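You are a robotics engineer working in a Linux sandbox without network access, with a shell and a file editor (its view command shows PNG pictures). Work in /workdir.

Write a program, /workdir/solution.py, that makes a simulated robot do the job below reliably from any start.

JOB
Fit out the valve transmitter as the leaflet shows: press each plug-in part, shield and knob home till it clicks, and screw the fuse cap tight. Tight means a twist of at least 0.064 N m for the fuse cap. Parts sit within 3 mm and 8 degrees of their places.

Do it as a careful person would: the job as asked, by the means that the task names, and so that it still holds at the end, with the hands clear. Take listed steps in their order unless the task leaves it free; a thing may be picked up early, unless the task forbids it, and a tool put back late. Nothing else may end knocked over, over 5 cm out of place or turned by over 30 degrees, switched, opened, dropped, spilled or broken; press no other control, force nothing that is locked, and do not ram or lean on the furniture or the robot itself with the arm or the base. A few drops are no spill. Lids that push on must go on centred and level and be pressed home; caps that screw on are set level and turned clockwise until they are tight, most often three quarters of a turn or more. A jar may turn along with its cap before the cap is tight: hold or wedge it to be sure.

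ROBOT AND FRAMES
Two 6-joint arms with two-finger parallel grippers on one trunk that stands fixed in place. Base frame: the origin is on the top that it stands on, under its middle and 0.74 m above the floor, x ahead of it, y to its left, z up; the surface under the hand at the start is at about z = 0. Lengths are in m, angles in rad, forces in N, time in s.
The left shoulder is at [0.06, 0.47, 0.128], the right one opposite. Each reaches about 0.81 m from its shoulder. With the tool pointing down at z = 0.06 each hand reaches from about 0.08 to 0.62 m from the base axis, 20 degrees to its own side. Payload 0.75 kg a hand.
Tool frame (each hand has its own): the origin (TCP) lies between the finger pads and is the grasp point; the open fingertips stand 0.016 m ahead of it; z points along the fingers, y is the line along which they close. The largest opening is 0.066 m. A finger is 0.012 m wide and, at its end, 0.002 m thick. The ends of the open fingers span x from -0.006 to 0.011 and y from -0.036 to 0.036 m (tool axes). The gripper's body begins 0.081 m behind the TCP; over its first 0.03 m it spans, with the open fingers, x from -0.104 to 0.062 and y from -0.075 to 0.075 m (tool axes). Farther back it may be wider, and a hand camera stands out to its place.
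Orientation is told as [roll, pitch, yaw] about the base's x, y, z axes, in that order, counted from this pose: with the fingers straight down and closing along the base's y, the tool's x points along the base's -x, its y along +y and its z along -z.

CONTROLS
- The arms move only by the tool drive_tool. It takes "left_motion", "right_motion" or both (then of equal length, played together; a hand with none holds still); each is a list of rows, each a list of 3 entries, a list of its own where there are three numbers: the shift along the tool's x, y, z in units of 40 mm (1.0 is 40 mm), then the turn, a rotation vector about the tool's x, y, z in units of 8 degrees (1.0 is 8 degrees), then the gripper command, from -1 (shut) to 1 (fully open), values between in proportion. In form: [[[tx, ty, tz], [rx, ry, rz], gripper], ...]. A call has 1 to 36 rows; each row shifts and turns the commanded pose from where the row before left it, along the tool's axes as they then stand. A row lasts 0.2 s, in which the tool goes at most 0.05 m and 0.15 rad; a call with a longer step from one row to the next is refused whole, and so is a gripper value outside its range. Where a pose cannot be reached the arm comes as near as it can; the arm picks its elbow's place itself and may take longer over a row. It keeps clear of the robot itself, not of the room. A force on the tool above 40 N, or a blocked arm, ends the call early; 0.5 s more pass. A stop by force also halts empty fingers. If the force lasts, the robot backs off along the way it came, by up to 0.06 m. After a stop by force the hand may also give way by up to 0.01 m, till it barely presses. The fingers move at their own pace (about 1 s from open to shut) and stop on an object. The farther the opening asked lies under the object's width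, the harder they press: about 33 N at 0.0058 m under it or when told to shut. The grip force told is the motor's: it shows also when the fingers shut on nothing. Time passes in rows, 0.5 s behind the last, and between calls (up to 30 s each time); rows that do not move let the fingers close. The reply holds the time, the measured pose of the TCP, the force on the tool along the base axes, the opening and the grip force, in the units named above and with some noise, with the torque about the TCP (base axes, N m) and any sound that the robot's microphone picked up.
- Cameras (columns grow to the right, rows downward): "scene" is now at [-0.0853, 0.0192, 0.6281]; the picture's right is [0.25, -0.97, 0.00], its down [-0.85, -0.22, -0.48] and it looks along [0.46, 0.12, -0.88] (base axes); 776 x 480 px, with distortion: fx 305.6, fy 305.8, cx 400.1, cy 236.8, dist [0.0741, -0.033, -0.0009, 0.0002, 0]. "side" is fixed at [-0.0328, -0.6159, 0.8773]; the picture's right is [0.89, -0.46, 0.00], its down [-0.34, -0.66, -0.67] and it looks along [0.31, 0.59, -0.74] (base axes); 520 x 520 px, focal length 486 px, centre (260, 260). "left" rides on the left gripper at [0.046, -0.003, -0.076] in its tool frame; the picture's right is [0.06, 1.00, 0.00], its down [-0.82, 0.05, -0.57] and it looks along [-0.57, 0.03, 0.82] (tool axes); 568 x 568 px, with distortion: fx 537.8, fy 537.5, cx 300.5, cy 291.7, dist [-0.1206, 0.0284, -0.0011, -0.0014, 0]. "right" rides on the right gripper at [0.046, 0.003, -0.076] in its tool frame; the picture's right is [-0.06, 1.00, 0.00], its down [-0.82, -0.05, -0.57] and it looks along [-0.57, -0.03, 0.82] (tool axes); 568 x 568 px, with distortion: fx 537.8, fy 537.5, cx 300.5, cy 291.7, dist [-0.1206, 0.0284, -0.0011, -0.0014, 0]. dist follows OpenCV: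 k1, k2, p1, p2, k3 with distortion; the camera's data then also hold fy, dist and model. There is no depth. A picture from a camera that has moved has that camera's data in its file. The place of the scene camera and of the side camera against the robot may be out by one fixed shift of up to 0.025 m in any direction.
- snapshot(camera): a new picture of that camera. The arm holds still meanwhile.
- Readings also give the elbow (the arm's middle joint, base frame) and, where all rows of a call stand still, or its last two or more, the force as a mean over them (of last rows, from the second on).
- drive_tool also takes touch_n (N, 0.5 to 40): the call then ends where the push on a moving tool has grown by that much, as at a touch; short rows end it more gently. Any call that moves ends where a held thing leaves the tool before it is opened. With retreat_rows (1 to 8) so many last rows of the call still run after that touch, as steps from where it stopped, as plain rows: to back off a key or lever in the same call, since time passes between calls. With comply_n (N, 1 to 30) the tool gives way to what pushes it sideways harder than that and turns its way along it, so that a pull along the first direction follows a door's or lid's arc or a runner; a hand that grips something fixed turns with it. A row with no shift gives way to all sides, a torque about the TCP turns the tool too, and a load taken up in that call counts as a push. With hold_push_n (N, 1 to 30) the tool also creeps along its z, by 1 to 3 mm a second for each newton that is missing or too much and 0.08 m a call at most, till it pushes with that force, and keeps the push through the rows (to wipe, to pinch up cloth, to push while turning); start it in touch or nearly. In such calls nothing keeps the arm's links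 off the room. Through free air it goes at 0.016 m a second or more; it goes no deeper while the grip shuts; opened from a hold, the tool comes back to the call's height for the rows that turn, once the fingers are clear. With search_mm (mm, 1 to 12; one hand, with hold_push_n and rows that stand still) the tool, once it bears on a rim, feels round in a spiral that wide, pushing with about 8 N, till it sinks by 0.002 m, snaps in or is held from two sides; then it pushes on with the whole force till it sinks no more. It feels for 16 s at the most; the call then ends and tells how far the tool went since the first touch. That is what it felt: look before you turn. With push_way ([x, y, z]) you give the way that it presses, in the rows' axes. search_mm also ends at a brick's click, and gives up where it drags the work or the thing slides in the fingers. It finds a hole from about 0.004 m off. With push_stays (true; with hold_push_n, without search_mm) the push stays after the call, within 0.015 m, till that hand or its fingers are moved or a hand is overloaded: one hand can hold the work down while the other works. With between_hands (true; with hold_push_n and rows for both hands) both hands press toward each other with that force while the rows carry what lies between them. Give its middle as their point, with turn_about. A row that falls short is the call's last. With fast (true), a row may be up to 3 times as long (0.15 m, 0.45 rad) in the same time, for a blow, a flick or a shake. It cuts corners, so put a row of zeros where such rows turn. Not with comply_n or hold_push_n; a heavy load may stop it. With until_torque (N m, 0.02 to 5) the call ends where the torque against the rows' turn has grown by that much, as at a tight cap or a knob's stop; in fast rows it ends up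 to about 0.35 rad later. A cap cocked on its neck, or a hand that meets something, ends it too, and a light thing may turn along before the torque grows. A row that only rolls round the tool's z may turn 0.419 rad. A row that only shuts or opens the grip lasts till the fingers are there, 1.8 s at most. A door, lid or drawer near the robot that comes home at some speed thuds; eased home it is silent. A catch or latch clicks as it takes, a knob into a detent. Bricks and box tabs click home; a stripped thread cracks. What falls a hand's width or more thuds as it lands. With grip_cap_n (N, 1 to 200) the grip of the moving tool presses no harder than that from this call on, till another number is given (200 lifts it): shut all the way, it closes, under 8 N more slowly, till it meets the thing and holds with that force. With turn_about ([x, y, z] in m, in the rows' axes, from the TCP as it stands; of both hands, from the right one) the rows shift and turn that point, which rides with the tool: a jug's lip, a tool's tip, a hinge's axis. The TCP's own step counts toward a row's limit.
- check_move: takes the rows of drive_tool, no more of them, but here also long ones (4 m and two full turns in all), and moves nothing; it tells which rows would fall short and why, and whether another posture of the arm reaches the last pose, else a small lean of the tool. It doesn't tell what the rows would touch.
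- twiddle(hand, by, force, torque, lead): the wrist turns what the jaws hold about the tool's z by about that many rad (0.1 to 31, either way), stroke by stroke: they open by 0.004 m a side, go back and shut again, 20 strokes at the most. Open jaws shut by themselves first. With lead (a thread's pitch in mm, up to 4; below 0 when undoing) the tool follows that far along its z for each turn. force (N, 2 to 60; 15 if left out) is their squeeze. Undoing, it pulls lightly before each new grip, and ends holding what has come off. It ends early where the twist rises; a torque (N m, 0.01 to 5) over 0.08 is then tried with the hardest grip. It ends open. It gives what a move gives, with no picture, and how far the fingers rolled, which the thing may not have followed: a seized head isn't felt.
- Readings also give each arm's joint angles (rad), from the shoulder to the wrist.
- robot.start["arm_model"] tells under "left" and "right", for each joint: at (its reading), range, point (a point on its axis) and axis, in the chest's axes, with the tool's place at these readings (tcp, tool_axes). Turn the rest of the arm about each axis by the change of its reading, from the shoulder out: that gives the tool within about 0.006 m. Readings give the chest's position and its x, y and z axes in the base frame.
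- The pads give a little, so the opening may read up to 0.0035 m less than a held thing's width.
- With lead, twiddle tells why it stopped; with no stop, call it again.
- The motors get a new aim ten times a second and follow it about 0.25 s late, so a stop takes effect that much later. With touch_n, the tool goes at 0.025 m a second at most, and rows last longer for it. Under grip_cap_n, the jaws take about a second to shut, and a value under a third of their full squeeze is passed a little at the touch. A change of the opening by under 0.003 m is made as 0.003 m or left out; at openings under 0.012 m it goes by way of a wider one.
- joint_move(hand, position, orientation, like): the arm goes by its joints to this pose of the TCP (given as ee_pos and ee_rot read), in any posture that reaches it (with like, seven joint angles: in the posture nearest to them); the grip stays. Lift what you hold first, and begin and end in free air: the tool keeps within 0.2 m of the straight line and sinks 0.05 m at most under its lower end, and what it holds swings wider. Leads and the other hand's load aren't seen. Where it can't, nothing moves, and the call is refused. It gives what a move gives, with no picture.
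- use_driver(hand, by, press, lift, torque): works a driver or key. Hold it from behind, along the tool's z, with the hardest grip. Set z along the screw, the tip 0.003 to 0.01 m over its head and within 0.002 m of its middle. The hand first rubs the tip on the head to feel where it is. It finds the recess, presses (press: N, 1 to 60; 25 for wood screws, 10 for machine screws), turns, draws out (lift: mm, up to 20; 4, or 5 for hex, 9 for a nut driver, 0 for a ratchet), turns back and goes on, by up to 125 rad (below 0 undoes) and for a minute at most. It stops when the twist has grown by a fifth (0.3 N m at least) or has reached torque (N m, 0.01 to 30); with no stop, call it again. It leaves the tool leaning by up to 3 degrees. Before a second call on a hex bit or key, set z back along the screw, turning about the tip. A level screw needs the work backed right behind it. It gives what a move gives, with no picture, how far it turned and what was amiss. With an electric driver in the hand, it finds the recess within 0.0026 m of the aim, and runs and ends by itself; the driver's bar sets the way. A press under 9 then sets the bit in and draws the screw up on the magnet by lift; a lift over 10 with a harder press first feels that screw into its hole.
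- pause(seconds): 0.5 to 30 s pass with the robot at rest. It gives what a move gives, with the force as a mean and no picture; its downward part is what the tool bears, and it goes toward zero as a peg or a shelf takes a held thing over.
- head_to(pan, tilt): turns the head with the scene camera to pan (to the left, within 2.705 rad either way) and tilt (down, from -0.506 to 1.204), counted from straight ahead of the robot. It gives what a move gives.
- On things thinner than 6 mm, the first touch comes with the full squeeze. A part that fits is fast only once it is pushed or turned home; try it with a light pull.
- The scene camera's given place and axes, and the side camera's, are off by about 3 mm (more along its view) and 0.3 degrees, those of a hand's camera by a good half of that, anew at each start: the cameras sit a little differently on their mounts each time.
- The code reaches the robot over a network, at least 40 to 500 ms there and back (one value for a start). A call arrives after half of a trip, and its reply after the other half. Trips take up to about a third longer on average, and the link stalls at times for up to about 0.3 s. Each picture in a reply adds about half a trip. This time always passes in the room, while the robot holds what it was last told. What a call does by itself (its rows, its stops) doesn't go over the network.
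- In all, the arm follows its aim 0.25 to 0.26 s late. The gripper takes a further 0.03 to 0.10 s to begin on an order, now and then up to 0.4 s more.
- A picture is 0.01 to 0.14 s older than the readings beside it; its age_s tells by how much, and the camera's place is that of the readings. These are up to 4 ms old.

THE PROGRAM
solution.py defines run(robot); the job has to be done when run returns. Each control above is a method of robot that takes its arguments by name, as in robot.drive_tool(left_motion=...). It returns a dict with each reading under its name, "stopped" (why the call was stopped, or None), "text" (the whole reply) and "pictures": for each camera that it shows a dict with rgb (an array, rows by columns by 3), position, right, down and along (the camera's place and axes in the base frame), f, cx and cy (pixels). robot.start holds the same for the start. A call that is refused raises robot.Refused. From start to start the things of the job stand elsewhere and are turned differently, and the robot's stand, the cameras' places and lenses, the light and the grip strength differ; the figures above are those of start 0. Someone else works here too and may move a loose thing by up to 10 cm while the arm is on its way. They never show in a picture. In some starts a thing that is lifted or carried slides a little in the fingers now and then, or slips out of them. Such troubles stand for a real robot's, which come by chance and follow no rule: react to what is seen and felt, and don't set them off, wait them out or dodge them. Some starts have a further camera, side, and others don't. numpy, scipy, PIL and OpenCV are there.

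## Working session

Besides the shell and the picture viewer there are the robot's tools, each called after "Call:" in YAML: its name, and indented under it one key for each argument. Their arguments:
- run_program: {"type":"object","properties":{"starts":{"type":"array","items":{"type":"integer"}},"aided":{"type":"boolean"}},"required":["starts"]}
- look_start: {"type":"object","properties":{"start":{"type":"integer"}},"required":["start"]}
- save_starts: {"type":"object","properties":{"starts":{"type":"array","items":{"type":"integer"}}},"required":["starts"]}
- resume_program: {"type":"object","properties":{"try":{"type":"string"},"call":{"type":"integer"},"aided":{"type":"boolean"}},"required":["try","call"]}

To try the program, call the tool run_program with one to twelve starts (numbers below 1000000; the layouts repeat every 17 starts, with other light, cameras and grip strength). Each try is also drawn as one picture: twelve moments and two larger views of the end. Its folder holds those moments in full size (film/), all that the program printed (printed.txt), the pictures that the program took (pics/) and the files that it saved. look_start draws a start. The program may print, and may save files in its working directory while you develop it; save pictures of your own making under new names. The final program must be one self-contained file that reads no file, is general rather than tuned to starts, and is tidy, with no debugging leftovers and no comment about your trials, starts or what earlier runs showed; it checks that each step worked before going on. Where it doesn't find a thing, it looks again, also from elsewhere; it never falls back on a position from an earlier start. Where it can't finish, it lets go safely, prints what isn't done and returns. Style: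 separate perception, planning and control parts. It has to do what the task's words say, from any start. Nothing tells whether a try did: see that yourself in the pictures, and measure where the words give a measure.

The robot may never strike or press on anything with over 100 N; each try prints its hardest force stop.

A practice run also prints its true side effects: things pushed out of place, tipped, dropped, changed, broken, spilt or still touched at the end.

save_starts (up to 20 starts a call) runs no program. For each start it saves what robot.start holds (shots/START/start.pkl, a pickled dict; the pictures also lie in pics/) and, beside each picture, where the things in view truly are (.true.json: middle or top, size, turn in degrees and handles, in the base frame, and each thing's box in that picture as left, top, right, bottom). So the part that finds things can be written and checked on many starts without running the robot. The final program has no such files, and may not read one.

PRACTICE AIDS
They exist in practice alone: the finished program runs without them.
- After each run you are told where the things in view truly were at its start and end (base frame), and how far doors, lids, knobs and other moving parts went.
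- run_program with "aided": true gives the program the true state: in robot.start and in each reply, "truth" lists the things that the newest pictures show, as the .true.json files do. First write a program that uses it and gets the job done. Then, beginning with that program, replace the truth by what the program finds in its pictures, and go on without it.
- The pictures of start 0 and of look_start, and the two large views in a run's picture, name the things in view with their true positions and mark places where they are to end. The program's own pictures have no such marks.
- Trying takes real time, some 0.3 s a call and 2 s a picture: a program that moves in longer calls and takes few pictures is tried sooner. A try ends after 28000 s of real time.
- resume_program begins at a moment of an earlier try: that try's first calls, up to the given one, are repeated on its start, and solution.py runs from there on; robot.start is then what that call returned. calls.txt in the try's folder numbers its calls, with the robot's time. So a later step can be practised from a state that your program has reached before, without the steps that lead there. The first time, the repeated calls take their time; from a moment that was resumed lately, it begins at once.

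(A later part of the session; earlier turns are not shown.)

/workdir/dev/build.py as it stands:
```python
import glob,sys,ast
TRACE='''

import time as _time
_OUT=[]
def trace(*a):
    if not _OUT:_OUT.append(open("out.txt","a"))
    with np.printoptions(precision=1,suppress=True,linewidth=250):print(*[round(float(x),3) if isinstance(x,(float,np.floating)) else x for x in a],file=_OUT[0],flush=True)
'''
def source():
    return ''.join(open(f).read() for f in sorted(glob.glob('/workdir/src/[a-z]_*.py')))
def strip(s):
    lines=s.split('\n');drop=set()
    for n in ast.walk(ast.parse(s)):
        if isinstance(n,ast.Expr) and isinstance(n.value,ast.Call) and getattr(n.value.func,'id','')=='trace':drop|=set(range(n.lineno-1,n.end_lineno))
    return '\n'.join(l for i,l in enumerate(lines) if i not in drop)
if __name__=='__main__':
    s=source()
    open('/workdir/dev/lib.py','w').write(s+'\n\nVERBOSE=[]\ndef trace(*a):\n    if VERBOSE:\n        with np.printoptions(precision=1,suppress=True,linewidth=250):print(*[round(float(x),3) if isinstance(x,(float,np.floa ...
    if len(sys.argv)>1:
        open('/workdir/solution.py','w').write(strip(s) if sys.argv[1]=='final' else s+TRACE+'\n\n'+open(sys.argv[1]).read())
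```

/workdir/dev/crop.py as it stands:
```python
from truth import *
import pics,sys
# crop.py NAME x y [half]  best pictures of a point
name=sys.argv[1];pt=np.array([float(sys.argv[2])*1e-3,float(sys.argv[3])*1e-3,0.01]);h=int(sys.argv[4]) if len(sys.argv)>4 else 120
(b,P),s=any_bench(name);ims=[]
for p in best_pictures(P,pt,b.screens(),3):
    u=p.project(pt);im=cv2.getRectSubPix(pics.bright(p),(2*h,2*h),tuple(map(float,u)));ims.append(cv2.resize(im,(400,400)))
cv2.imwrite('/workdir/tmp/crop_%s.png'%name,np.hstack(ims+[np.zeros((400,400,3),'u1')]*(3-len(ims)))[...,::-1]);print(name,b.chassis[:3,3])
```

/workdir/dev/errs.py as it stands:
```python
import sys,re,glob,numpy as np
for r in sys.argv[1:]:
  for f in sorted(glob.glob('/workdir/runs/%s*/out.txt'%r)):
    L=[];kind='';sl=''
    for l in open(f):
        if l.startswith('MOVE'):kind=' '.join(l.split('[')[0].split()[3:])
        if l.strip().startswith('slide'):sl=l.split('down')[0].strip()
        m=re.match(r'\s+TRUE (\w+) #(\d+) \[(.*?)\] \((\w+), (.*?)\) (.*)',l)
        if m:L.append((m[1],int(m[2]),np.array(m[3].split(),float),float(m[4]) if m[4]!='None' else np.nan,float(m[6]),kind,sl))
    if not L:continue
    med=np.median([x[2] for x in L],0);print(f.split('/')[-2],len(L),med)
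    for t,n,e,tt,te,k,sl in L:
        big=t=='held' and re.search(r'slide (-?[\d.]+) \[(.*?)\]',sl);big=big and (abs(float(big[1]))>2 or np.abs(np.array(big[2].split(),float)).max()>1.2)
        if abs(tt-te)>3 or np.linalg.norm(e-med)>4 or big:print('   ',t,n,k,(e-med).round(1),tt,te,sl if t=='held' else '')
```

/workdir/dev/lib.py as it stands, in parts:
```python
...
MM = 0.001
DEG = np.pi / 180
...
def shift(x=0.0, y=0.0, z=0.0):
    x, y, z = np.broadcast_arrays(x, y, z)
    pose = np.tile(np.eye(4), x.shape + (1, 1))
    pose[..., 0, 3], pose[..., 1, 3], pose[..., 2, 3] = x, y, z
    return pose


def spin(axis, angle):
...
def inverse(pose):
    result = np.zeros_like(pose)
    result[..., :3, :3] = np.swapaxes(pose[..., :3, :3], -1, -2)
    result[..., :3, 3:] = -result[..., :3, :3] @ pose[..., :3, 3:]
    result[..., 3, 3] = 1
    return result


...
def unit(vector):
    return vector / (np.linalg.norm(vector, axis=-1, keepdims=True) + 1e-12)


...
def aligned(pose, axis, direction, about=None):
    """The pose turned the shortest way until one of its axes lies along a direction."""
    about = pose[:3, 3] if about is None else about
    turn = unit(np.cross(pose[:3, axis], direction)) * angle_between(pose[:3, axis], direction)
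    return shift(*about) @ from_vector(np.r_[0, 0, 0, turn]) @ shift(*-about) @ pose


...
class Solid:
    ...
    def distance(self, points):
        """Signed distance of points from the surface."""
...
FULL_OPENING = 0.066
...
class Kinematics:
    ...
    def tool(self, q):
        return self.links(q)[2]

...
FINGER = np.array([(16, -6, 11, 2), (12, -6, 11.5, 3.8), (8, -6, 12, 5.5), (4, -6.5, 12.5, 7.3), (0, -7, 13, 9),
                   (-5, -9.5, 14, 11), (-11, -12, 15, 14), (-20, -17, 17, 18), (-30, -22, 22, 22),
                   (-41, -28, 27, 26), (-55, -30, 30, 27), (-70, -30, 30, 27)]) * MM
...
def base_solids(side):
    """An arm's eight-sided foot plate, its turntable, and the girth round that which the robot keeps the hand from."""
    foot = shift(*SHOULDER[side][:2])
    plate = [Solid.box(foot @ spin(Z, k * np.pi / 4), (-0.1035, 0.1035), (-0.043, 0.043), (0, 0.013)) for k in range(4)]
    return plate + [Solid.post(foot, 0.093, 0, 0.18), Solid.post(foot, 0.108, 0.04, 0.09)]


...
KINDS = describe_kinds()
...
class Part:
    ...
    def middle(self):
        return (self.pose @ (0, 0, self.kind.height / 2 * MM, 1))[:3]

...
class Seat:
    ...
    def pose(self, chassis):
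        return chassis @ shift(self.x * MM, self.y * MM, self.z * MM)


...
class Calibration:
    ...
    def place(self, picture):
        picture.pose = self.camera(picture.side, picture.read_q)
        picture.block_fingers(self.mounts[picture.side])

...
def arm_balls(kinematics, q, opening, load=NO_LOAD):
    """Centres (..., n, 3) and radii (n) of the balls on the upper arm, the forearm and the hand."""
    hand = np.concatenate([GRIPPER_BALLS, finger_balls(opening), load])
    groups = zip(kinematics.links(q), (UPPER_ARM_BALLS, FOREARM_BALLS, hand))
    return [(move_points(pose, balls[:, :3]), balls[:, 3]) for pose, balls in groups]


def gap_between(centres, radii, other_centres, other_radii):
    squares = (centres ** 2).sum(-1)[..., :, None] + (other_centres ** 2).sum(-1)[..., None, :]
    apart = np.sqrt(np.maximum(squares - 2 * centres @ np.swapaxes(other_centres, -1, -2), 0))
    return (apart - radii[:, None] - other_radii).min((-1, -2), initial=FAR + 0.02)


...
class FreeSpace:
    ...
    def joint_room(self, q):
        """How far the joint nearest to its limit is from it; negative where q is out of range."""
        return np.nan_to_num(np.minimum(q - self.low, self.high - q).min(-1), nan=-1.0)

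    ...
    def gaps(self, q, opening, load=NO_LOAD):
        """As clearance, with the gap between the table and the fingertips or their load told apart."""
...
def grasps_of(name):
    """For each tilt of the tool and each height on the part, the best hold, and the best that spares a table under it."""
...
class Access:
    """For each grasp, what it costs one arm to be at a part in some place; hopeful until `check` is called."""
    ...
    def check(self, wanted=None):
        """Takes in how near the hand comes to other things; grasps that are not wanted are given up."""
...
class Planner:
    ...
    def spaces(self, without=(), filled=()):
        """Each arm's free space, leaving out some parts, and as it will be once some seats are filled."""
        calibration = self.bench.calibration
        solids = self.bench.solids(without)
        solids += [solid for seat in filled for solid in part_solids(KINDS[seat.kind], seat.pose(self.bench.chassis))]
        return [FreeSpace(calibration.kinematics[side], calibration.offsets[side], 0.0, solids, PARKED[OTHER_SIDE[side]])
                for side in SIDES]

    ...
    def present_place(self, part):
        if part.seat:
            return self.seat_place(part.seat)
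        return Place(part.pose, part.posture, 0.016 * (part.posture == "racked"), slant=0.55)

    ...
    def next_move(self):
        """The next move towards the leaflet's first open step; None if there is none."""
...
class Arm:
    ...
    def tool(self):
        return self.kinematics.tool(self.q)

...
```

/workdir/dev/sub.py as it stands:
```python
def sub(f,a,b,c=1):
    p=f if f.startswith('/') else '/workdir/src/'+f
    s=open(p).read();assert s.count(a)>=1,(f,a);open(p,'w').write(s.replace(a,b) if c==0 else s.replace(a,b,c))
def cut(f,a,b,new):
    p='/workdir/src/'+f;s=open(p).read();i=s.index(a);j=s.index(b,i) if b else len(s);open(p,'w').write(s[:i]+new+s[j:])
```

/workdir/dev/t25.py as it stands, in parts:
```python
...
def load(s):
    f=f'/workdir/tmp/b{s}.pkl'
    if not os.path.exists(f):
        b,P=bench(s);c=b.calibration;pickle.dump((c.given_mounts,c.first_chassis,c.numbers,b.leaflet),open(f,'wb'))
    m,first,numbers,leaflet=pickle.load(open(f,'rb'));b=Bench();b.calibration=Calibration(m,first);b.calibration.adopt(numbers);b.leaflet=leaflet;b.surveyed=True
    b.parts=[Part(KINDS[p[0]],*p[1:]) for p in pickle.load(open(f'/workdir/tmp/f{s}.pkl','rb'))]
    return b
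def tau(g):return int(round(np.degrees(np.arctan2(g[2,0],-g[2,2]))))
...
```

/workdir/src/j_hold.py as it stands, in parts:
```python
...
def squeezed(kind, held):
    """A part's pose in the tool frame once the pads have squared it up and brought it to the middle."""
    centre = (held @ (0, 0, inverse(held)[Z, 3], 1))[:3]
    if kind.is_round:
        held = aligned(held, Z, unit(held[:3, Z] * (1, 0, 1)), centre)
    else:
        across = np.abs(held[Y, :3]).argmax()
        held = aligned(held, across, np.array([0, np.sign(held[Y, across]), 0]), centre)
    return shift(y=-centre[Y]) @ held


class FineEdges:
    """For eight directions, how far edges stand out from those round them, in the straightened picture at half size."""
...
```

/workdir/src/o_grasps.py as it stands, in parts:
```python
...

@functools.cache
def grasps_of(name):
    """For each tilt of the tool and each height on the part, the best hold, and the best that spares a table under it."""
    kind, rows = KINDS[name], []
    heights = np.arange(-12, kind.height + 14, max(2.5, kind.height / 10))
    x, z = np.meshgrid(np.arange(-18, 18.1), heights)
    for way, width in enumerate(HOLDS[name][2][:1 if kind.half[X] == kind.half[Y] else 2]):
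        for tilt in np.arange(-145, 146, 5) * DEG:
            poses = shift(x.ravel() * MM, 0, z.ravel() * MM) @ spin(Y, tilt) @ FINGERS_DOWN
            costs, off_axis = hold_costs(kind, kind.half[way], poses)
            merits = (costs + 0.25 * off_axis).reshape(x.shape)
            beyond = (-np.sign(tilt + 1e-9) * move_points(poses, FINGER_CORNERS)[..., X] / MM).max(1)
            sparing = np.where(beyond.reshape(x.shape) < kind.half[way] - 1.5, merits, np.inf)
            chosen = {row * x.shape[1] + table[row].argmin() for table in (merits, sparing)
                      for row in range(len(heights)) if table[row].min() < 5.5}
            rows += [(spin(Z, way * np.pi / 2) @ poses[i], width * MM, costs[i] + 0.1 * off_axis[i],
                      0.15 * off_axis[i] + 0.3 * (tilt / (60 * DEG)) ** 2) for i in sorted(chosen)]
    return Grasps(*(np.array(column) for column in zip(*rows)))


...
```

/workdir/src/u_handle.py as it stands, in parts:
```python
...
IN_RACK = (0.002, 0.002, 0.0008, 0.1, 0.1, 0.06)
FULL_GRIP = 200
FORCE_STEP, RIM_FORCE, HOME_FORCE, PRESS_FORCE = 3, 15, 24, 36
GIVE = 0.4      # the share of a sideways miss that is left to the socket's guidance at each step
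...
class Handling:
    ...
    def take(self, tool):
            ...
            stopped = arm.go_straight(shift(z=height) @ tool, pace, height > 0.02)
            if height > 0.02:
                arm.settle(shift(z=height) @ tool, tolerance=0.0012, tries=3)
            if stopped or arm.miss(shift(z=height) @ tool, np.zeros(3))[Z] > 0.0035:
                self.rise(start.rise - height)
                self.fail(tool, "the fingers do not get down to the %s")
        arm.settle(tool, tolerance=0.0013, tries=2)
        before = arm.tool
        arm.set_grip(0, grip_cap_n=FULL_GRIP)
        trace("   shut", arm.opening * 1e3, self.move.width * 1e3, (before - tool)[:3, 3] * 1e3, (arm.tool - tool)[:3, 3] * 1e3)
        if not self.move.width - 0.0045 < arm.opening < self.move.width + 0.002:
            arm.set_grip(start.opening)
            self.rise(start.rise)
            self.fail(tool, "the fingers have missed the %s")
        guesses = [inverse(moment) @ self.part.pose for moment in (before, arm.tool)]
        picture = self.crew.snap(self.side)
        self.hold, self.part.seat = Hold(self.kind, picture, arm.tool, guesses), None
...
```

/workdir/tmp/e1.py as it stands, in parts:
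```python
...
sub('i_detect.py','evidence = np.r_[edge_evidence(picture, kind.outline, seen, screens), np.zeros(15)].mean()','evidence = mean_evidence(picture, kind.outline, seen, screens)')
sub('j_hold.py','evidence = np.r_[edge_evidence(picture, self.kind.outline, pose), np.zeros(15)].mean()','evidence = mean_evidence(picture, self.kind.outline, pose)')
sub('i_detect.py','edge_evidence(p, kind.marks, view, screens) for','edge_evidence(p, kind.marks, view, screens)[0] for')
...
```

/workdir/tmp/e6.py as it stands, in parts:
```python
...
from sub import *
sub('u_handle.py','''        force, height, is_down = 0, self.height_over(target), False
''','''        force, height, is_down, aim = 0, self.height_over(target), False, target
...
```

View /workdir/tmp/a.png

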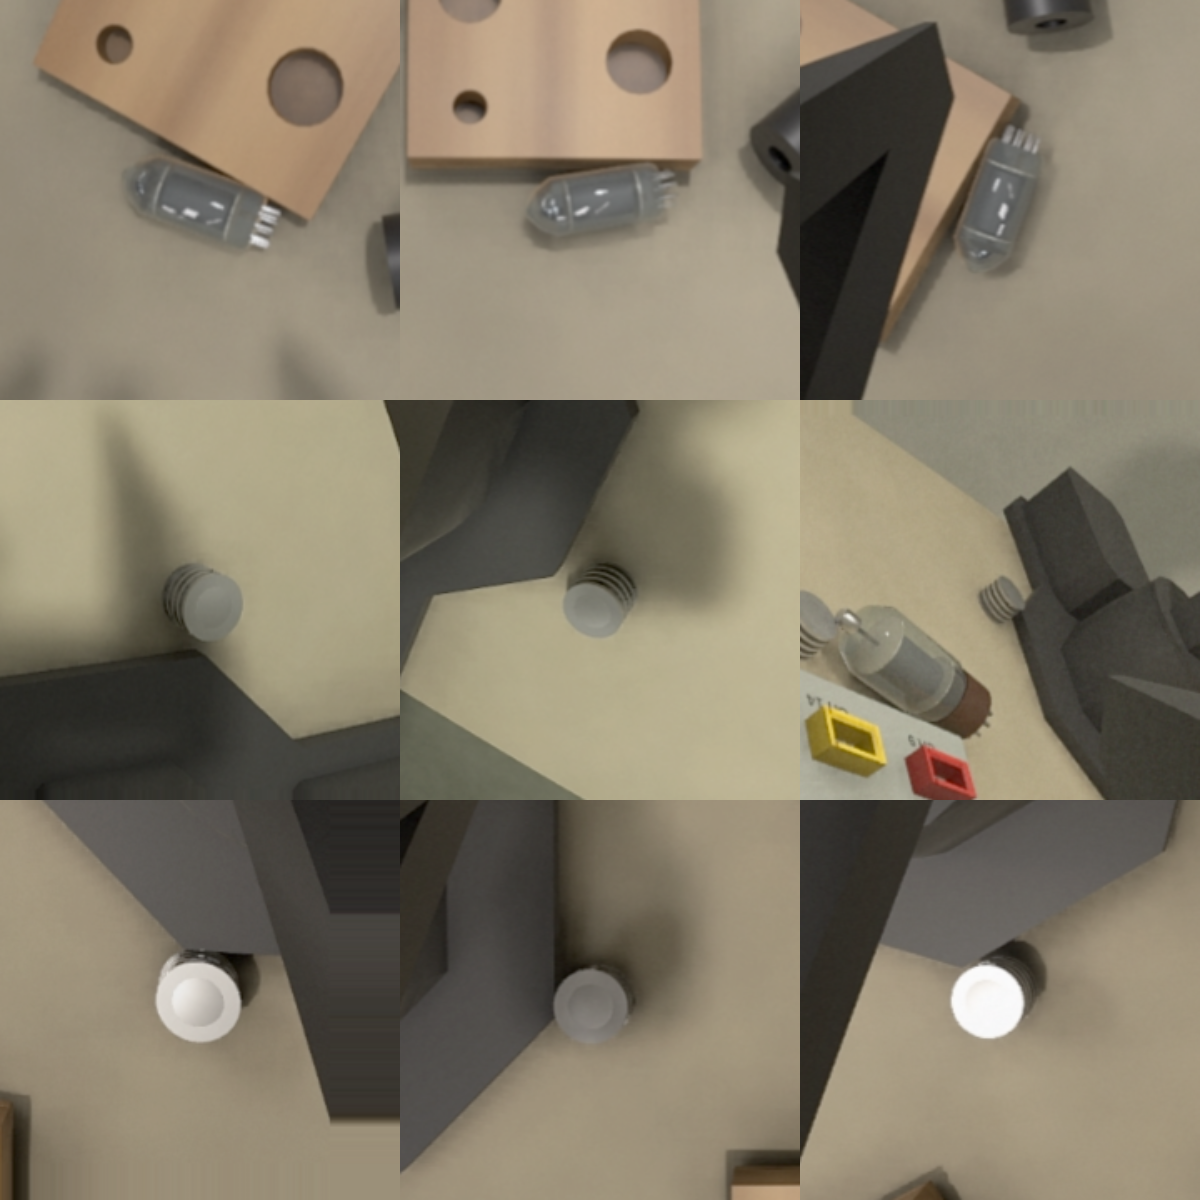

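```bash
cd /workdir/dev; cat > why.py <<'E'
from t25 import *
def why(b,part,top=6):
    pl=Planner(b)
    for sp in pl.spaces([part]):
        a=Access(sp,part.kind,pl.present_place(part),grasps_of(part.kind.name));ok=np.isfinite(a.choices)
        print(sp.side,len(ok),ok.sum(),'best room',sp.joint_room(a.q).max())
        if not ok.any():continue
        idx=np.flatnonzero(ok);w=a.grasps.widths[a.grasp[idx]].max()+0.005
        g=np.min(sp.gaps(a.q[idx],w),0)
        for i in idx[np.argsort(-g)[:top]]:
            q=a.q[i][None];up,fo,ha=arm_balls(sp.kinematics,q,w);T=sp.kinematics.tool(q[0])
            sol=sp.solids+base_solids(sp.side);d=np.array([(s.distance(ha[0][0])-ha[1]) for s in sol]);k,j=np.unravel_index(d.argmin(),d.shape);bulky=ha[1]>0.012
            print('  tau',tau(a.grasps.poses[a.grasp[i]]),'z',T[:3,2],'gaps',sp.gaps(q,w)[:,0]*1e3,'solid',k-len(sol),(sol[k].pose[:3,3]*1e3).round(),'ball',j,(d.min()*1e3).round(1),'self',(gap_between(ha[0][:,bulky],ha[1][bulky],*up)*1e3-15).round(1),'q',q[0].round(2))
if __name__=='__main__':
    b=load(int(sys.argv[1]));pt=np.array(sys.argv[2:4],float)*1e-3;p=min(b.parts,key=lambda p:np.linalg.norm(p.middle[:2]-pt));print(p.kind.name,p.posture,p.middle);why(b,p)
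E
export OMP_NUM_THREADS=1; python why.py 14 177 433; python why.py 5 18 345;  tail -n +5 ../tmp/s1.txt| cut -c1-250; tail -n +6 ../tmp/s2.txt | cut -c1-250
```

```text
cooler standing [0.175 0.432 0.009]
left 19704 9782 best room 0.6749749473016544
  tau 40 z [-0.62   0.166 -0.767] gaps [ 8.003 12.756] solid -3 [ 60. 470.   6.] ball 26 8.0 self [45.] q [-0.29  0.06  2.45 -0.02  1.32 -0.02]
  tau 35 z [-0.554  0.148 -0.82 ] gaps [ 7.367 12.305] solid -3 [ 60. 470.   6.] ball 26 7.4 self [45.] q [-0.29 -0.01  2.5  -0.02  1.27 -0.02]
  tau 30 z [-0.482  0.129 -0.866] gaps [ 6.797 11.971] solid -3 [ 60. 470.   6.] ball 27 6.8 self [45.] q [-0.29 -0.08  2.54 -0.02  1.21 -0.02]
  tau 35 z [-0.554  0.148 -0.82 ] gaps [6.7   9.808] solid -3 [ 60. 470.   6.] ball 27 6.7 self [45.] q [-0.29  0.01  2.49 -0.02  1.26 -0.02]
  tau 40 z [-0.62   0.166 -0.767] gaps [ 6.67  10.256] solid -54 [296. 294.  12.] ball 18 6.7 self [45.] q [-0.29  0.07  2.45 -0.02  1.31 -0.02]
  tau 40 z [-0.62   0.166 -0.767] gaps [ 6.301 10.258] solid -54 [296. 294.  12.] ball 18 6.3 self [45.] q [-0.29  0.08  2.44 -0.02  1.32 -0.02]
right 19704 0 best room -1.0
cooler standing [0.018 0.345 0.009]
left 19704 2210 best room 0.491003377325094
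  tau -50 z [-0.544  0.542 -0.64 ] gaps [ 2.742 12.49 ] solid -1 [ 60. 470.  65.] ball 67 2.7 self [45.] q [-1.28  0.13  2.49 -0.39  1.35  2.89]
  tau -50 z [-0.544  0.542 -0.64 ] gaps [2.12  9.993] solid -1 [ 60. 470.  65.] ball 67 2.1 self [45.] q [-1.29  0.14  2.49 -0.39  1.34  2.9 ]
  tau -50 z [-0.544  0.542 -0.64 ] gaps [2.118 7.493] solid -1 [ 60. 470.  65.] ball 67 2.1 self [45.] q [-1.29  0.15  2.49 -0.39  1.33  2.9 ]
  tau 35 z [-0.499  0.288 -0.817] gaps [-6.022 -2.845] solid -1 [ 60. 470.  65.] ball 15 -17.7 self [45.] q [-1.25 -0.07  2.66 -0.45  1.08 -0.41]
  tau 40 z [-0.623 -0.165 -0.764] gaps [-6.414 -4.917] solid -2 [ 60. 470.  90.] ball 7 -68.3 self [45.] q [-0.81 -0.21  2.9  -0.75  0.98 -0.48]
  tau 40 z [-0.623 -0.165 -0.764] gaps [-6.422 -4.925] solid -2 [ 60. 470.  90.] ball 7 -68.3 self [45.] q [-0.79 -0.2   2.9  -0.73  0.99 -0.47]
right 19704 0 best room -1.0
14 28 155s smaval:r-135>lyin(25) smaval:r-100>lyin(24) shi:r-115>lyin(24) rel:l100>lyin(26) redcry:r100>lyin(42) redcry:r40>rack(32) yelcry:r-60>rack(31) blucry:r95>lyin(41) blucry:r40>rack(31)
```

```bash
cd /workdir; pkill -f t25.py; tail -n +7 tmp/s2.txt | cut -c1-250; python - <<'E'
import sys;sys.path.insert(0,'dev')
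from sub import *
sub('o_grasps.py','''@functools.cache
def grasps_of(name):''','''def endwise_grasps(kind):
    """Holds on both ends of a part, for one that lies too near something to be taken by its sides."""
    length = (kind.height + kind.pins) * MM
    if length > FULL_OPENING - 0.005:
        return []
    depth = min(min(kind.half) - 2.5, 8) * MM
    middle = shift(z=(kind.height - kind.pins) / 2 * MM)
    tilts = [0] if kind.is_round else np.arange(0, 180, 15) * DEG
    return [(middle @ spin(Z, tilt) @ spin(X, way * np.pi / 2) @ shift(-0.0025, 0, depth - FINGER[0, 0]), length, 12.0, np.inf)
            for tilt in tilts for way in (-1, 1)]


@functools.cache
def grasps_of(name):''')
sub('o_grasps.py','''    kind, rows = KINDS[name], []
''','''    kind = KINDS[name]
    rows = endwise_grasps(kind)
''')
sub('j_hold.py','''    centre = (held @ (0, 0, inverse(held)[Z, 3], 1))[:3]
    if kind.is_round:
        held = aligned(held, Z, unit(held[:3, Z] * (1, 0, 1)), centre)
    else:
        across = np.abs(held[Y, :3]).argmax()
''','''    across = np.abs(held[Y, :3]).argmax()
    centre = (held @ (0, 0, (kind.height - kind.pins) / 2 * MM if across == Z else inverse(held)[Z, 3], 1))[:3]
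    if kind.is_round and across != Z:
        held = aligned(held, Z, unit(held[:3, Z] * (1, 0, 1)), centre)
    else:
''')
sub('u_handle.py','''FULL_GRIP = 200
''','''FULL_GRIP, ENDWISE_GRIP = 200, 14
''')
sub('u_handle.py','''grip_cap_n=FULL_GRIP)''','''grip_cap_n=ENDWISE_GRIP if abs(self.move.grasp[Z, Y]) > 0.7 else FULL_GRIP)''')
E
python dev/build.py dev/job.py; cd dev; export OMP_NUM_THREADS=1 OPENBLAS_NUM_THREADS=1
cat > t40.py <<'E'
from t25 import *
s=int(sys.argv[1]);b=load(s);pl=Planner(b);seats=pl.open_seats
for k in range(int(sys.argv[2])):
    t=time.time();m=pl.next_move()
    if m is None:print('NONE',seats[0].kind,time.time()-t);break
    print(seats[0].kind,':',m.part.kind.name,(m.part.middle*1e3).round(),m.side,tau(m.grasp),'END'*int(abs(m.grasp[2,1])>.7),m.place.posture,round(m.cost,1),'%.0fs'%(time.time()-t),flush=True)
    m.part.pose,m.part.posture,m.part.seat=m.end.pose,m.place.posture,m.place.seat
    if m.place.seat:seats.remove(m.place.seat)
    if not seats:break
E
(timeout 300 python t40.py 5 14 > ../tmp/s1.txt &); timeout 300 python t40.py 4 14; echo; cat ../tmp/s1.txt
```

```text
coil : coil [448.  53.  16.] left 95  lying 21.7 6s
coil : coil [389. 500.  16.] left -60  fitted 10.6 15s
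output valve : output valve [477. 351.  16.] left -60  fitted 10.9 5s
output valve : output valve [455. 234.  17.] left -115  lying 21.4 4s
output valve : output valve [389. 500.  18.] left -55  fitted 10.5 3s
cooler : cooler [124. 346.   9.] left 30  fitted 11.7 6s
cooler : cooler [389. 265.   9.] left 10  fitted 11.6 4s
small valve : small valve [ 437. -199.   11.] right 45  fitted 14.6 2s
small valve : small valve [ 347. -140.   11.] right 105  lying 23.3 23s
small valve : small valve [ 387. -520.   11.] right 40  fitted 11.9 10s
small valve : small valve [ 276. -333.   11.] right 85  lying 35.6 5s
small valve : small valve [ 328. -420.   11.] right 60  fitted 11.0 7s
shield : shield [ 476. -417.   14.] right 45  fitted 12.7 4s
shield : shield [ 370. -306.   13.] right 35  fitted 13.4 3s

coil : coil [559. 346.  15.] left -55  fitted 11.0 20s
output valve : output valve [136. 206.  18.] left -75  fitted 13.8 4s
output valve : output valve [230. 479.  17.] left 120  lying 20.5 3s
output valve : output valve [466. 439.  18.] left 40  fitted 10.5 8s
cooler : cooler [129. 149.  10.] left -25  fitted 12.0 6s
cooler : cooler [ 18. 345.   9.] left -50  fitted 21.6 4s
small valve : small valve [ 281. -443.   10.] right -70  fitted 14.4 4s
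small valve : small valve [ 325. -357.   10.] right 65  fitted 13.9 3s
small valve : small valve [ 406. -323.   10.] right -70  fitted 12.0 4s
shield : shield [ 390. -413.   15.] right 40  fitted 13.7 2s
shield : shield [ 379. -210.   15.] right 45  fitted 14.6 3s
shield : shield [ 269. -337.   16.] right -80  fitted 16.0 2s
relay : relay [430.  84.  16.] left 80  lying 30.3 13s
relay : relay [446. 419.  14.] left 35  fitted 15.7 0s
```

```bash
cd /workdir; sed -i 's/length, 12.0, np.inf)/length, 8.0, np.inf)/' src/o_grasps.py; python dev/build.py dev/job.py; cd dev; export OMP_NUM_THREADS=1 OPENBLAS_NUM_THREADS=1; (timeout 280 python t40.py 5 30 > ../tmp/s1.txt &); timeout 280 python t40.py 4 32 | tail -n +11; echo; tail -n +14 ../tmp/s1.txt
```

```text
small valve : small valve [ 276. -333.   11.] right 85  lying 35.6 4s
small valve : small valve [ 328. -420.   11.] right 60  fitted 11.0 6s
shield : shield [ 476. -417.   14.] right 45  fitted 12.7 3s
shield : shield [ 370. -306.   13.] right 35  fitted 13.4 2s
shield : shield [453. -38.  16.] right -50  fitted 14.1 2s
relay : relay [138. 210.  14.] left -110  lying 26.4 12s
relay : relay [449. 399.  14.] left 35  fitted 15.6 0s
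fuse : fuse [ 200. -262.   20.] right -35  fitted 14.5 8s
fuse cap : fuse cap [177. 284.  16.] left 5  fitted 10.1 3s
red crystal : red crystal [146. -83.   5.] right 120  lying 45.6 16s
red crystal : red crystal [ 388. -500.    5.] right 40  racked 32.4 8s
red crystal : red crystal [ 233. -260.   22.] right -35  fitted 13.6 0s
yellow crystal : yellow crystal [ 417. -411.    5.] right 40  racked 31.4 14s
yellow crystal : yellow crystal [ 233. -260.   22.] right -25  fitted 12.7 0s
blue crystal : blue crystal [ 454. -109.    5.] right 85  lying 42.1 16s
blue crystal : blue crystal [ 467. -521.    5.] right 40  racked 30.9 15s
blue crystal : blue crystal [ 233. -260.   22.] right -10  fitted 12.3 0s
knob : knob [ 140. -169.   12.] right -25  fitted 11.4 3s
knob : knob [ 106. -308.   11.] right 30  fitted 10.9 1s

relay : relay [446. 419.  14.] left 35  fitted 15.7 0s
fuse : fuse [ 430. -273.   19.] right -35  fitted 13.9 5s
fuse cap : fuse cap [466. 206.  17.] left -15  fitted 9.9 3s
red crystal : red crystal [ 133. -347.    5.] right -75  lying 43.9 23s
red crystal : red crystal [ 386. -401.    5.] right 40  racked 32.2 9s
red crystal : red crystal [ 231. -261.   22.] right -30  fitted 13.4 0s
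yellow crystal : yellow crystal [ 148. -213.    4.] right 100  lying 41.9 23s
yellow crystal : yellow crystal [ 386. -521.    5.] right 40  racked 31.4 9s
yellow crystal : yellow crystal [ 231. -261.   22.] right -25  fitted 12.6 0s
blue crystal : blue crystal [ 340. -272.    4.] right 95  lying 41.4 17s
blue crystal : blue crystal [ 386. -521.    5.] right 40  racked 30.8 15s
blue crystal : blue crystal [ 231. -261.   22.] right -10  fitted 12.2 0s
knob : knob [  76. -307.   11.] right -30  fitted 11.7 3s
knob : knob [ 430. -109.   12.] right -15  fitted 11.7 2s
```

```bash
cd /workdir/dev; export OMP_NUM_THREADS=1; cat > t41.py <<'E'
from why import *
b=load(4);p=min(b.parts,key=lambda p:np.linalg.norm(p.middle[:2]-(.279,-.334)));pl=Planner(b)
b.parts=[q for q in b.parts if q.kind.name in('shield','small valve') or 'crystal' in q.kind.name]
sp=pl.spaces([p])[1];G=grasps_of('small valve');a=Access(sp,p.kind,pl.present_place(p),G)
for i in np.flatnonzero((a.grasp<2)&np.isfinite(a.choices)):
    q=a.q[i][None];w=.062;up,fo,ha=arm_balls(sp.kinematics,q,w);T=sp.kinematics.tool(q[0]);sol=sp.solids;d=np.array([(s.distance(ha[0][0])-ha[1]) for s in sol]);k,j=np.unravel_index(d.argmin(),d.shape)
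    print(a.grasp[i],T[:3,2],sp.gaps(q,w)[:,0]*1e3,(sol[k].pose[:3,3]*1e3).round(),j,a.choices[i].round(1))
a.check();print(a.costs[:2],np.sort(a.costs+G.costs)[:5],[(q.kind.name,(q.middle*1e3).round()) for q in b.parts if np.linalg.norm(q.middle-p.middle)<.12])
E
python t41.py
```

```text
0 [ 0.206 -0.979  0.   ] [-60.745 -16.869] [ 263. -230.    9.] 24 1.0
0 [-0.206  0.979 -0.   ] [-107.74   -21.866] [ 263. -230.    9.] 28 0.5
0 [-0.204  0.97  -0.131] [-91.076 -13.48 ] [ 263. -230.    9.] 29 0.4
0 [-0.199  0.945 -0.259] [-74.014  -6.586] [ 263. -230.    9.] 30 0.4
0 [-0.189  0.904 -0.383] [-55.877   0.06 ] [ 263. -230.    9.] 30 0.4
0 [-0.177  0.848 -0.5  ] [-36.978  -0.328] [ 263. -230.    9.] 30 0.4
0 [-0.162  0.777 -0.609] [-17.639  -0.544] [ 263. -230.    9.] 30 0.4
0 [-0.144  0.692 -0.707] [-5.398 -0.585] [ 263. -230.    9.] 30 0.4
0 [-0.123  0.596 -0.793] [-5.359 -0.451] [ 263. -230.    9.] 30 0.4
0 [-0.101  0.49  -0.866] [-5.148 -0.144] [ 263. -230.    9.] 30 0.4
0 [-0.076  0.375 -0.924] [-4.77  0.33] [ 263. -230.    9.] 30 0.4
0 [-0.051  0.254 -0.966] [-4.231  0.965] [ 263. -230.    9.] 30 0.3
0 [-0.024  0.128 -0.991] [-4.215  1.749] [ 263. -230.    9.] 48 0.4
0 [ 0.003  0.001 -1.   ] [-4.779  2.667] [ 263. -230.    9.] 48 0.4
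0 [ 0.03  -0.127 -0.991] [-5.237  1.748] [ 263. -230.    9.] 48 0.4
0 [ 0.056 -0.253 -0.966] [-5.581  0.965] [ 263. -230.    9.] 48 0.4
0 [ 0.081 -0.374 -0.924] [-6.55  0.33] [ 263. -230.    9.] 54 0.5
0 [ 0.105 -0.489 -0.866] [-6.943 -0.145] [ 263. -230.    9.] 54 0.5
0 [ 0.128 -0.595 -0.793] [-7.03  -0.452] [ 263. -230.    9.] 54 0.6
0 [ 0.148 -0.692 -0.707] [-7.692 -0.585] [ 263. -230.    9.] 60 0.6
0 [ 0.165 -0.776 -0.609] [-11.489  -0.544] [ 263. -230.    9.] 16 0.7
0 [ 0.18  -0.847 -0.5  ] [-7.346 -0.327] [ 263. -230.    9.] 16 0.7
0 [ 0.192 -0.904 -0.383] [-21.236   0.06 ] [ 263. -230.    9.] 16 0.8
0 [ 0.2   -0.945 -0.259] [-34.921  -0.793] [ 263. -230.    9.] 17 0.9
0 [ 0.205 -0.97  -0.131] [-48.166  -8.526] [ 263. -230.    9.] 10 0.9
1 [-0.189  0.904 -0.383] [-21.231   0.06 ] [ 263. -230.    9.] 25 1.5
1 [-0.177  0.848 -0.5  ] [-7.341 -0.328] [ 263. -230.    9.] 25 1.0
1 [-0.162  0.777 -0.609] [-5.267 -0.544] [ 263. -230.    9.] 25 0.8
1 [-0.144  0.692 -0.707] [-5.398 -0.585] [ 263. -230.    9.] 25 0.6
1 [-0.123  0.596 -0.793] [-5.359 -0.451] [ 263. -230.    9.] 25 0.6
1 [-0.101  0.49  -0.866] [-5.148 -0.144] [ 263. -230.    9.] 25 0.5
1 [-0.076  0.375 -0.924] [-4.77  0.33] [ 263. -230.    9.] 25 0.4
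1 [-0.051  0.254 -0.966] [-4.231  0.965] [ 263. -230.    9.] 25 0.4
1 [-0.024  0.128 -0.991] [-3.54   1.749] [ 263. -230.    9.] 25 0.3
1 [ 0.003  0.001 -1.   ] [-3.801  2.667] [ 263. -230.    9.] 43 0.3
1 [ 0.03  -0.127 -0.991] [-4.366  1.748] [ 263. -230.    9.] 49 0.3
1 [ 0.056 -0.253 -0.966] [-5.211  0.965] [ 263. -230.    9.] 49 0.3
1 [ 0.081 -0.374 -0.924] [-6.167  0.33 ] [ 263. -230.    9.] 49 0.3
1 [ 0.105 -0.489 -0.866] [-6.765 -0.145] [ 263. -230.    9.] 49 0.3
1 [ 0.128 -0.595 -0.793] [-6.867 -0.452] [ 263. -230.    9.] 49 0.4
1 [ 0.148 -0.692 -0.707] [-16.199  -0.585] [ 263. -230.    9.] 19 0.4
1 [ 0.165 -0.776 -0.609] [-17.647  -0.544] [ 263. -230.    9.] 20 0.5
1 [ 0.18  -0.847 -0.5  ] [-36.986  -0.327] [ 263. -230.    9.] 20 0.5
1 [ 0.192 -0.904 -0.383] [-55.885   0.06 ] [ 263. -230.    9.] 21 0.6
1 [ 0.2   -0.945 -0.259] [-74.02   -6.589] [ 263. -230.    9.] 21 0.6
1 [ 0.205 -0.97  -0.131] [-91.083 -13.483] [ 263. -230.    9.] 22 0.6
1 [ 0.206 -0.979  0.   ] [-107.746  -21.869] [ 263. -230.    9.] 24 0.6
[inf inf] [16.547    inf    inf    inf    inf] [('shield', array([ 370., -306.,   13.])), ('small valve', array([ 276., -333.,   11.]))]
```

```bash
cd /workdir; for r in 024_start7 023_start7 024_start2; do echo == $r; grep -B7 -A8 "slipped" runs/$r/out.txt | grep -vE "settle|in hand|track" | cut -c1-170; done
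```

```text
== 024_start7
   before grasp 0.509 0.302 [-0.   0.2 -0.3 -0.  -7.3  0. ]
travel left 2 None [ 4.5 -0.4 -4.7 -1.3  1.8  6.8]
   shut 34.4 36.0 [ 0.2  1.   0.8  3.4  1.8 -1.1]
   TRUE ref (array([ 2. , -1. , -0.5]), (92, -34.0)) 91.251
   STOPPED stopped in row 9 (left hand): the held thing left the tool; the commanded pose is now the measured one
TROUBLE the output valve has slipped out of the fingers
travel left 2 None [ 0.3 -1.6  3.2 -0.7 -3.2  4.3]
travel left 2 None [-0.9 -1.8  4.5 -0.5 -4.3 -0.1]
travel left 2 None [ 0.7  4.1 -7.7 -4.  -0.7  3.1]
travel left 2 None [ 0.5  0.6 -1.5 -2.3 -2.2  0.7]
travel left 2 None [ 0.8  5.4 -5.  -1.9 -4.2 -2. ]
   way round output valve [53.5 18.3] [0.5345782949922295, 0.18345744196550226]
search [0.3 0.4 0.1] 5 {} [('shield', 'lying', 0.73), ('shield', 'lying', 0.69), ('shield', 'lying', 0.65), ('relay', 'lying', 0.6), ('fuse cap', 'standing', 0.67), ('sma
MOVE #220 t=523.8 output valve lying [265.4 417.2  15.6] left tau 40 [ 6.   0.  64.2] -> fitted [401.4   9.5  59. ] cost 10.689 52.0 52.0 cpu 66
== 023_start7
travel left 2 None [ 2.1  1.7 -2.8  1.3  3.  -2. ]
   before grasp 0.612 0.444 [ 0.1 -0.3 -0.4 -5.4 -0.5  0. ]
   shut 33.8 36.0 [-0.1  0.4  0.1 -0.3  1.6  2.7]
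   STOPPED stopped in row 7 (left hand): the held thing left the tool; the commanded pose is now the measured one
TROUBLE the output valve has slipped out of the fingers
travel left 2 None [-1.4  0.2 -3.3  3.  -1.  -1.1]
travel left 2 None [ 1.4  1.3 -4.4 -1.8 -0.5  0.7]
travel left 2 None [-1.3  1.2 -2.7  4.6 -0.7 -4.9]
travel left 2 None [-0.3  2.2 -5.4  5.6  4.  -6.5]
   way round output valve [53.8 20.5] [0.5380221930643232, 0.2048489782981773]
search [0.5 0.1 0.1] 4 {} [('shield', 'lying', 0.74), ('shield', 'lying', 0.7), ('shield', 'lying', 0.63), ('relay', 'lying', 0.6), ('fuse cap', 'standing', 0.6), ('small
MOVE #196 t=481.1 output valve lying [481.2 114.3  16.4] left tau -115 [-9.   0.  35.6] -> lying [299.3 472.6  18. ] cost 22.664 52.0 52.0 cpu 64
travel left 2 None [ 0.8 -1.7 -0.2  0.1 -0.1  0.5]
== 024_start2
   sink 15 [  0.3   0.7  -0.    0.5 -14.7  11.8] [ 5.7  8.6 19. ]
   sink 18 [ -0.4   0.5  -0.9  -2.5 -10.6  13.8] [ 5.4  7.6 18.7]
   sink 21 [-1.5  0.6 -3.  -0.3 -3.5 13.9] [ 4.3  8.  20.3]
   sink 21 [-1.9  0.3 -4.7  2.7 -1.5 10.8] [ 2.6  3.2 20.9]
   sink 21 [-2.   0.3 -5.2  2.7 -1.5 10.9] [ 2.8  6.6 21.6]
   STOPPED stopped in row 3 (right hand): the held thing left the tool; the commanded pose is now the measured one
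   sink 24 [-14.   -0.6 -21.4 -15.8  31.6   9.9] [-2.4 -4.8 -0.4]
TROUBLE the shield has slipped out of the fingers
travel right 3 None [ -5.1   8.6 -11.3   1.7  -0.   -3. ]
travel right 2 None [ -5.4  15.7 -15.3   5.   -2.4  -0.1]
travel right 2 None [ -1.7  14.2 -14.7  -4.3  -2.2   2.2]
travel right 2 None [  1.5  18.8 -19.6   2.4   2.4   4.3]
search [ 0.3 -0.1  0.1] 4 {'shield': 1} [('shield', 'lying', 0.75), ('relay', 'lying', 0.66), ('fuse cap', 'standing', 0.59), ('knob', 'standing', 0.68), ('knob', 'standi
MOVE #1151 t=2026.8 shield lying [ 124.9 -312.4   15.4] right tau -65 [-10.    0.   59.4] -> fitted [341.  -52.1  50. ] cost 16.887 47.0 47.0 cpu 151
travel right 2 None [-0.8 10.4 -9.5 -2.9 -5.7  0.5]
```

```bash
cd /workdir; cat src/a_geometry.py | sed -n 1,125p | grep -vE '^\s*$' | cut -c1-130; cat src/v_cap.py
```

```text
"""Fits out the valve transmitter with both arms.
Parts of the program: geometry, descriptions of the robot and of the things,
perception, planning, control, and the job that ties them together.
Lengths are in metres and angles in radians, except in tables marked as mm.
"""
import functools
import itertools
import re
from collections import Counter
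from dataclasses import dataclass, field, replace
import cv2
import numpy as np
from scipy.optimize import least_squares
from scipy.spatial.transform import Rotation
MM = 0.001
DEG = np.pi / 180
X, Y, Z = range(3)
UP = np.array([0.0, 0.0, 1.0])
# ======================================================================
# Geometry: poses are 4 x 4 matrices, and may be stacked
# ======================================================================
def shift(x=0.0, y=0.0, z=0.0):
    x, y, z = np.broadcast_arrays(x, y, z)
    pose = np.tile(np.eye(4), x.shape + (1, 1))
    pose[..., 0, 3], pose[..., 1, 3], pose[..., 2, 3] = x, y, z
    return pose
def spin(axis, angle):
    angle = np.asarray(angle, float)
    i, j = (axis + 1) % 3, (axis + 2) % 3
    pose = np.tile(np.eye(4), angle.shape + (1, 1))
    pose[..., i, i] = pose[..., j, j] = np.cos(angle)
    pose[..., j, i] = np.sin(angle)
    pose[..., i, j] = -np.sin(angle)
    return pose
def make_pose(axes, place):
    pose = np.eye(4)
    pose[:3, :3], pose[:3, 3] = axes, place
    return pose
def inverse(pose):
    result = np.zeros_like(pose)
    result[..., :3, :3] = np.swapaxes(pose[..., :3, :3], -1, -2)
    result[..., :3, 3:] = -result[..., :3, :3] @ pose[..., :3, 3:]
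    result[..., 3, 3] = 1
    return result
def move_points(pose, points):
    """Points (n, 3) carried by a pose, or by each pose of a stack."""
    return points @ np.swapaxes(pose[..., :3, :3], -1, -2) + pose[..., None, :3, 3]
def from_vector(vector):
    """The pose for a shift and a rotation vector, six numbers in all."""
    return make_pose(cv2.Rodrigues(np.array(vector[3:], float))[0], vector[:3])
def to_vector(pose):
    return np.r_[pose[:3, 3], Rotation.from_matrix(pose[:3, :3]).as_rotvec()]
def is_near(pose, other, distance, angle):
    change = to_vector(inverse(pose) @ other)
    return np.linalg.norm(change[:3]) < distance and np.linalg.norm(change[3:]) < angle
def unit(vector):
    return vector / (np.linalg.norm(vector, axis=-1, keepdims=True) + 1e-12)
def angle_between(a, b):
    return np.arctan2(np.linalg.norm(np.cross(a, b)), np.dot(a, b))
def aligned(pose, axis, direction, about=None):
    """The pose turned the shortest way until one of its axes lies along a direction."""
    about = pose[:3, 3] if about is None else about
    turn = unit(np.cross(pose[:3, axis], direction)) * angle_between(pose[:3, axis], direction)
    return shift(*about) @ from_vector(np.r_[0, 0, 0, turn]) @ shift(*-about) @ pose
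def blend(start, end, share):
    """The pose a share of the straight way from start to end."""
    return start @ from_vector(share * to_vector(inverse(start) @ end))
class Solid:
    """A box, or a cylinder round its own z axis, that the arms keep clear of."""
    def __init__(self, pose, half, is_round=False):
        self.pose, self.half, self.is_round = pose, np.array(half, float), is_round
        self.extent = np.abs(pose[:3, :3]) @ self.half
    @classmethod
    def box(cls, frame, xs, ys, zs):
        bounds = np.array([xs, ys, zs])
        return cls(frame @ shift(*bounds.mean(1)), np.abs(bounds[:, 1] - bounds[:, 0]) / 2)
    @classmethod
    def post(cls, frame, radius, bottom, top):
        return cls(frame @ shift(z=(bottom + top) / 2), (radius, radius, (top - bottom) / 2), True)
    def distance(self, points):
        """Signed distance of points from the surface."""
        local = np.abs((points - self.pose[:3, 3]) @ self.pose[:3, :3])
        if self.is_round:
            beyond = np.stack([np.hypot(local[..., 0], local[..., 1]), local[..., 2]], -1) - self.half[1:]
        else:
            beyond = local - self.half
        return np.linalg.norm(np.maximum(beyond, 0), axis=-1) + np.minimum(beyond.max(-1), 0)


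# ======================================================================
# Control: screwing the fuse cap tight
# ======================================================================

CAP_GRIP = 20
CAP_HOLD = 0.031
CAP_STEP = 0.15
CAP_PUSH = 2
CAP_STROKES = 6
# The twist as it is read, with the wrist's own friction in it, at which the cap is well past tight.
TIGHT_TWIST = 0.17


def cap_stroke(space, cap, opening):
    """The posture with the hand straight above the cap, and the range through which the wrist can roll there."""
    q = space.kinematics.joints(cap.pose @ shift(z=CAP_HOLD) @ FINGERS_DOWN)
    rolls = np.arange(-2.85, 2.86, 0.05)
    postures = np.c_[np.tile(q[:5], (len(rolls), 1)), rolls]
    free = np.r_[False, space.clearance(postures, opening) > 0, False]
    starts, ends = np.flatnonzero(free[1:] & ~free[:-1]), np.flatnonzero(free[:-1] & ~free[1:])
    if not len(starts):
        return q, 0.0, 0.0
    longest = (ends - starts).argmax()
    return q, rolls[starts[longest]], rolls[ends[longest] - 1]


def turn_cap(arm, q, last_roll, axis):
    """Rolls the wrist on from a posture, bearing down lightly; gives the angle turned and whether the cap is tight."""
    first_roll, twists = q[5], [0.0]
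    while q[5] + CAP_STEP < last_roll:
        tool = arm.kinematics.tool(q) @ spin(Z, CAP_STEP)
        tool[Z, 3] = arm.tool[Z, 3] - 0.0003
        q = arm.kinematics.joints(tool)
        if arm.push(tool, axis, CAP_PUSH, rolling=True):
            break
        twists.append(arm.reply[arm.side + "_torque"][Z])
        if twists[-1] > TIGHT_TWIST and twists[-1] + twists[-2] > 1.6 * TIGHT_TWIST:
            trace("   twists", np.array(twists) * 100)
            return q[5] - first_roll, True
    trace("   twists", np.array(twists) * 100)
    return q[5] - first_roll, False


def tighten_cap(crew, cap):
    """Turns the cap clockwise, stroke by stroke, until it is found tight again on a fresh grip."""
    opening = HOLDS["fuse cap"][2][0] * MM + 0.007
    strokes = {side: cap_stroke(crew.space(side, [cap], 0.0, PARKED[OTHER_SIDE[side]]), cap, opening) for side in SIDES}
    side = max(SIDES, key=lambda s: strokes[s][2] - strokes[s][1])
    arm, (q, first_roll, last_roll) = crew.arms[side], strokes[side]
    trace("cap stroke", side, first_roll, last_roll)
    if last_roll - first_roll < 1:
        raise Trouble("there is no room to turn the fuse cap")
    start = arm.kinematics.tool(np.r_[q[:5], first_roll])
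    crew.park(OTHER_SIDE[side])
    arm.open_to(opening)
    was_tight = False
    for _ in range(int(CAP_STROKES * 5.7 / (last_roll - first_roll))):
        crew.travel(side, arm.kinematics.joints(shift(z=0.03) @ start))
        arm.relax()
        arm.go_straight(start, 0.2, True)
        arm.settle(start, np.array([0, 0, 0.008]), 0.0007)
        arm.set_grip(0, grip_cap_n=CAP_GRIP)
        if abs(arm.opening - opening + 0.0085) > 0.003:
            arm.set_grip(opening, grip_cap_n=FULL_GRIP)
            arm.go_straight(shift(z=0.03) @ arm.tool, 0.3)
            break
        turned, tight = turn_cap(arm, arm.kinematics.joints(start), last_roll, cap.pose[:3, 3])
        arm.ease_off()
        arm.set_grip(opening, grip_cap_n=FULL_GRIP)
        arm.go_straight(shift(z=0.03) @ arm.tool, 0.3)
        if tight and was_tight and turned < 1:
            return
        was_tight = tight
    raise Trouble("the fuse cap does not get tight")
```

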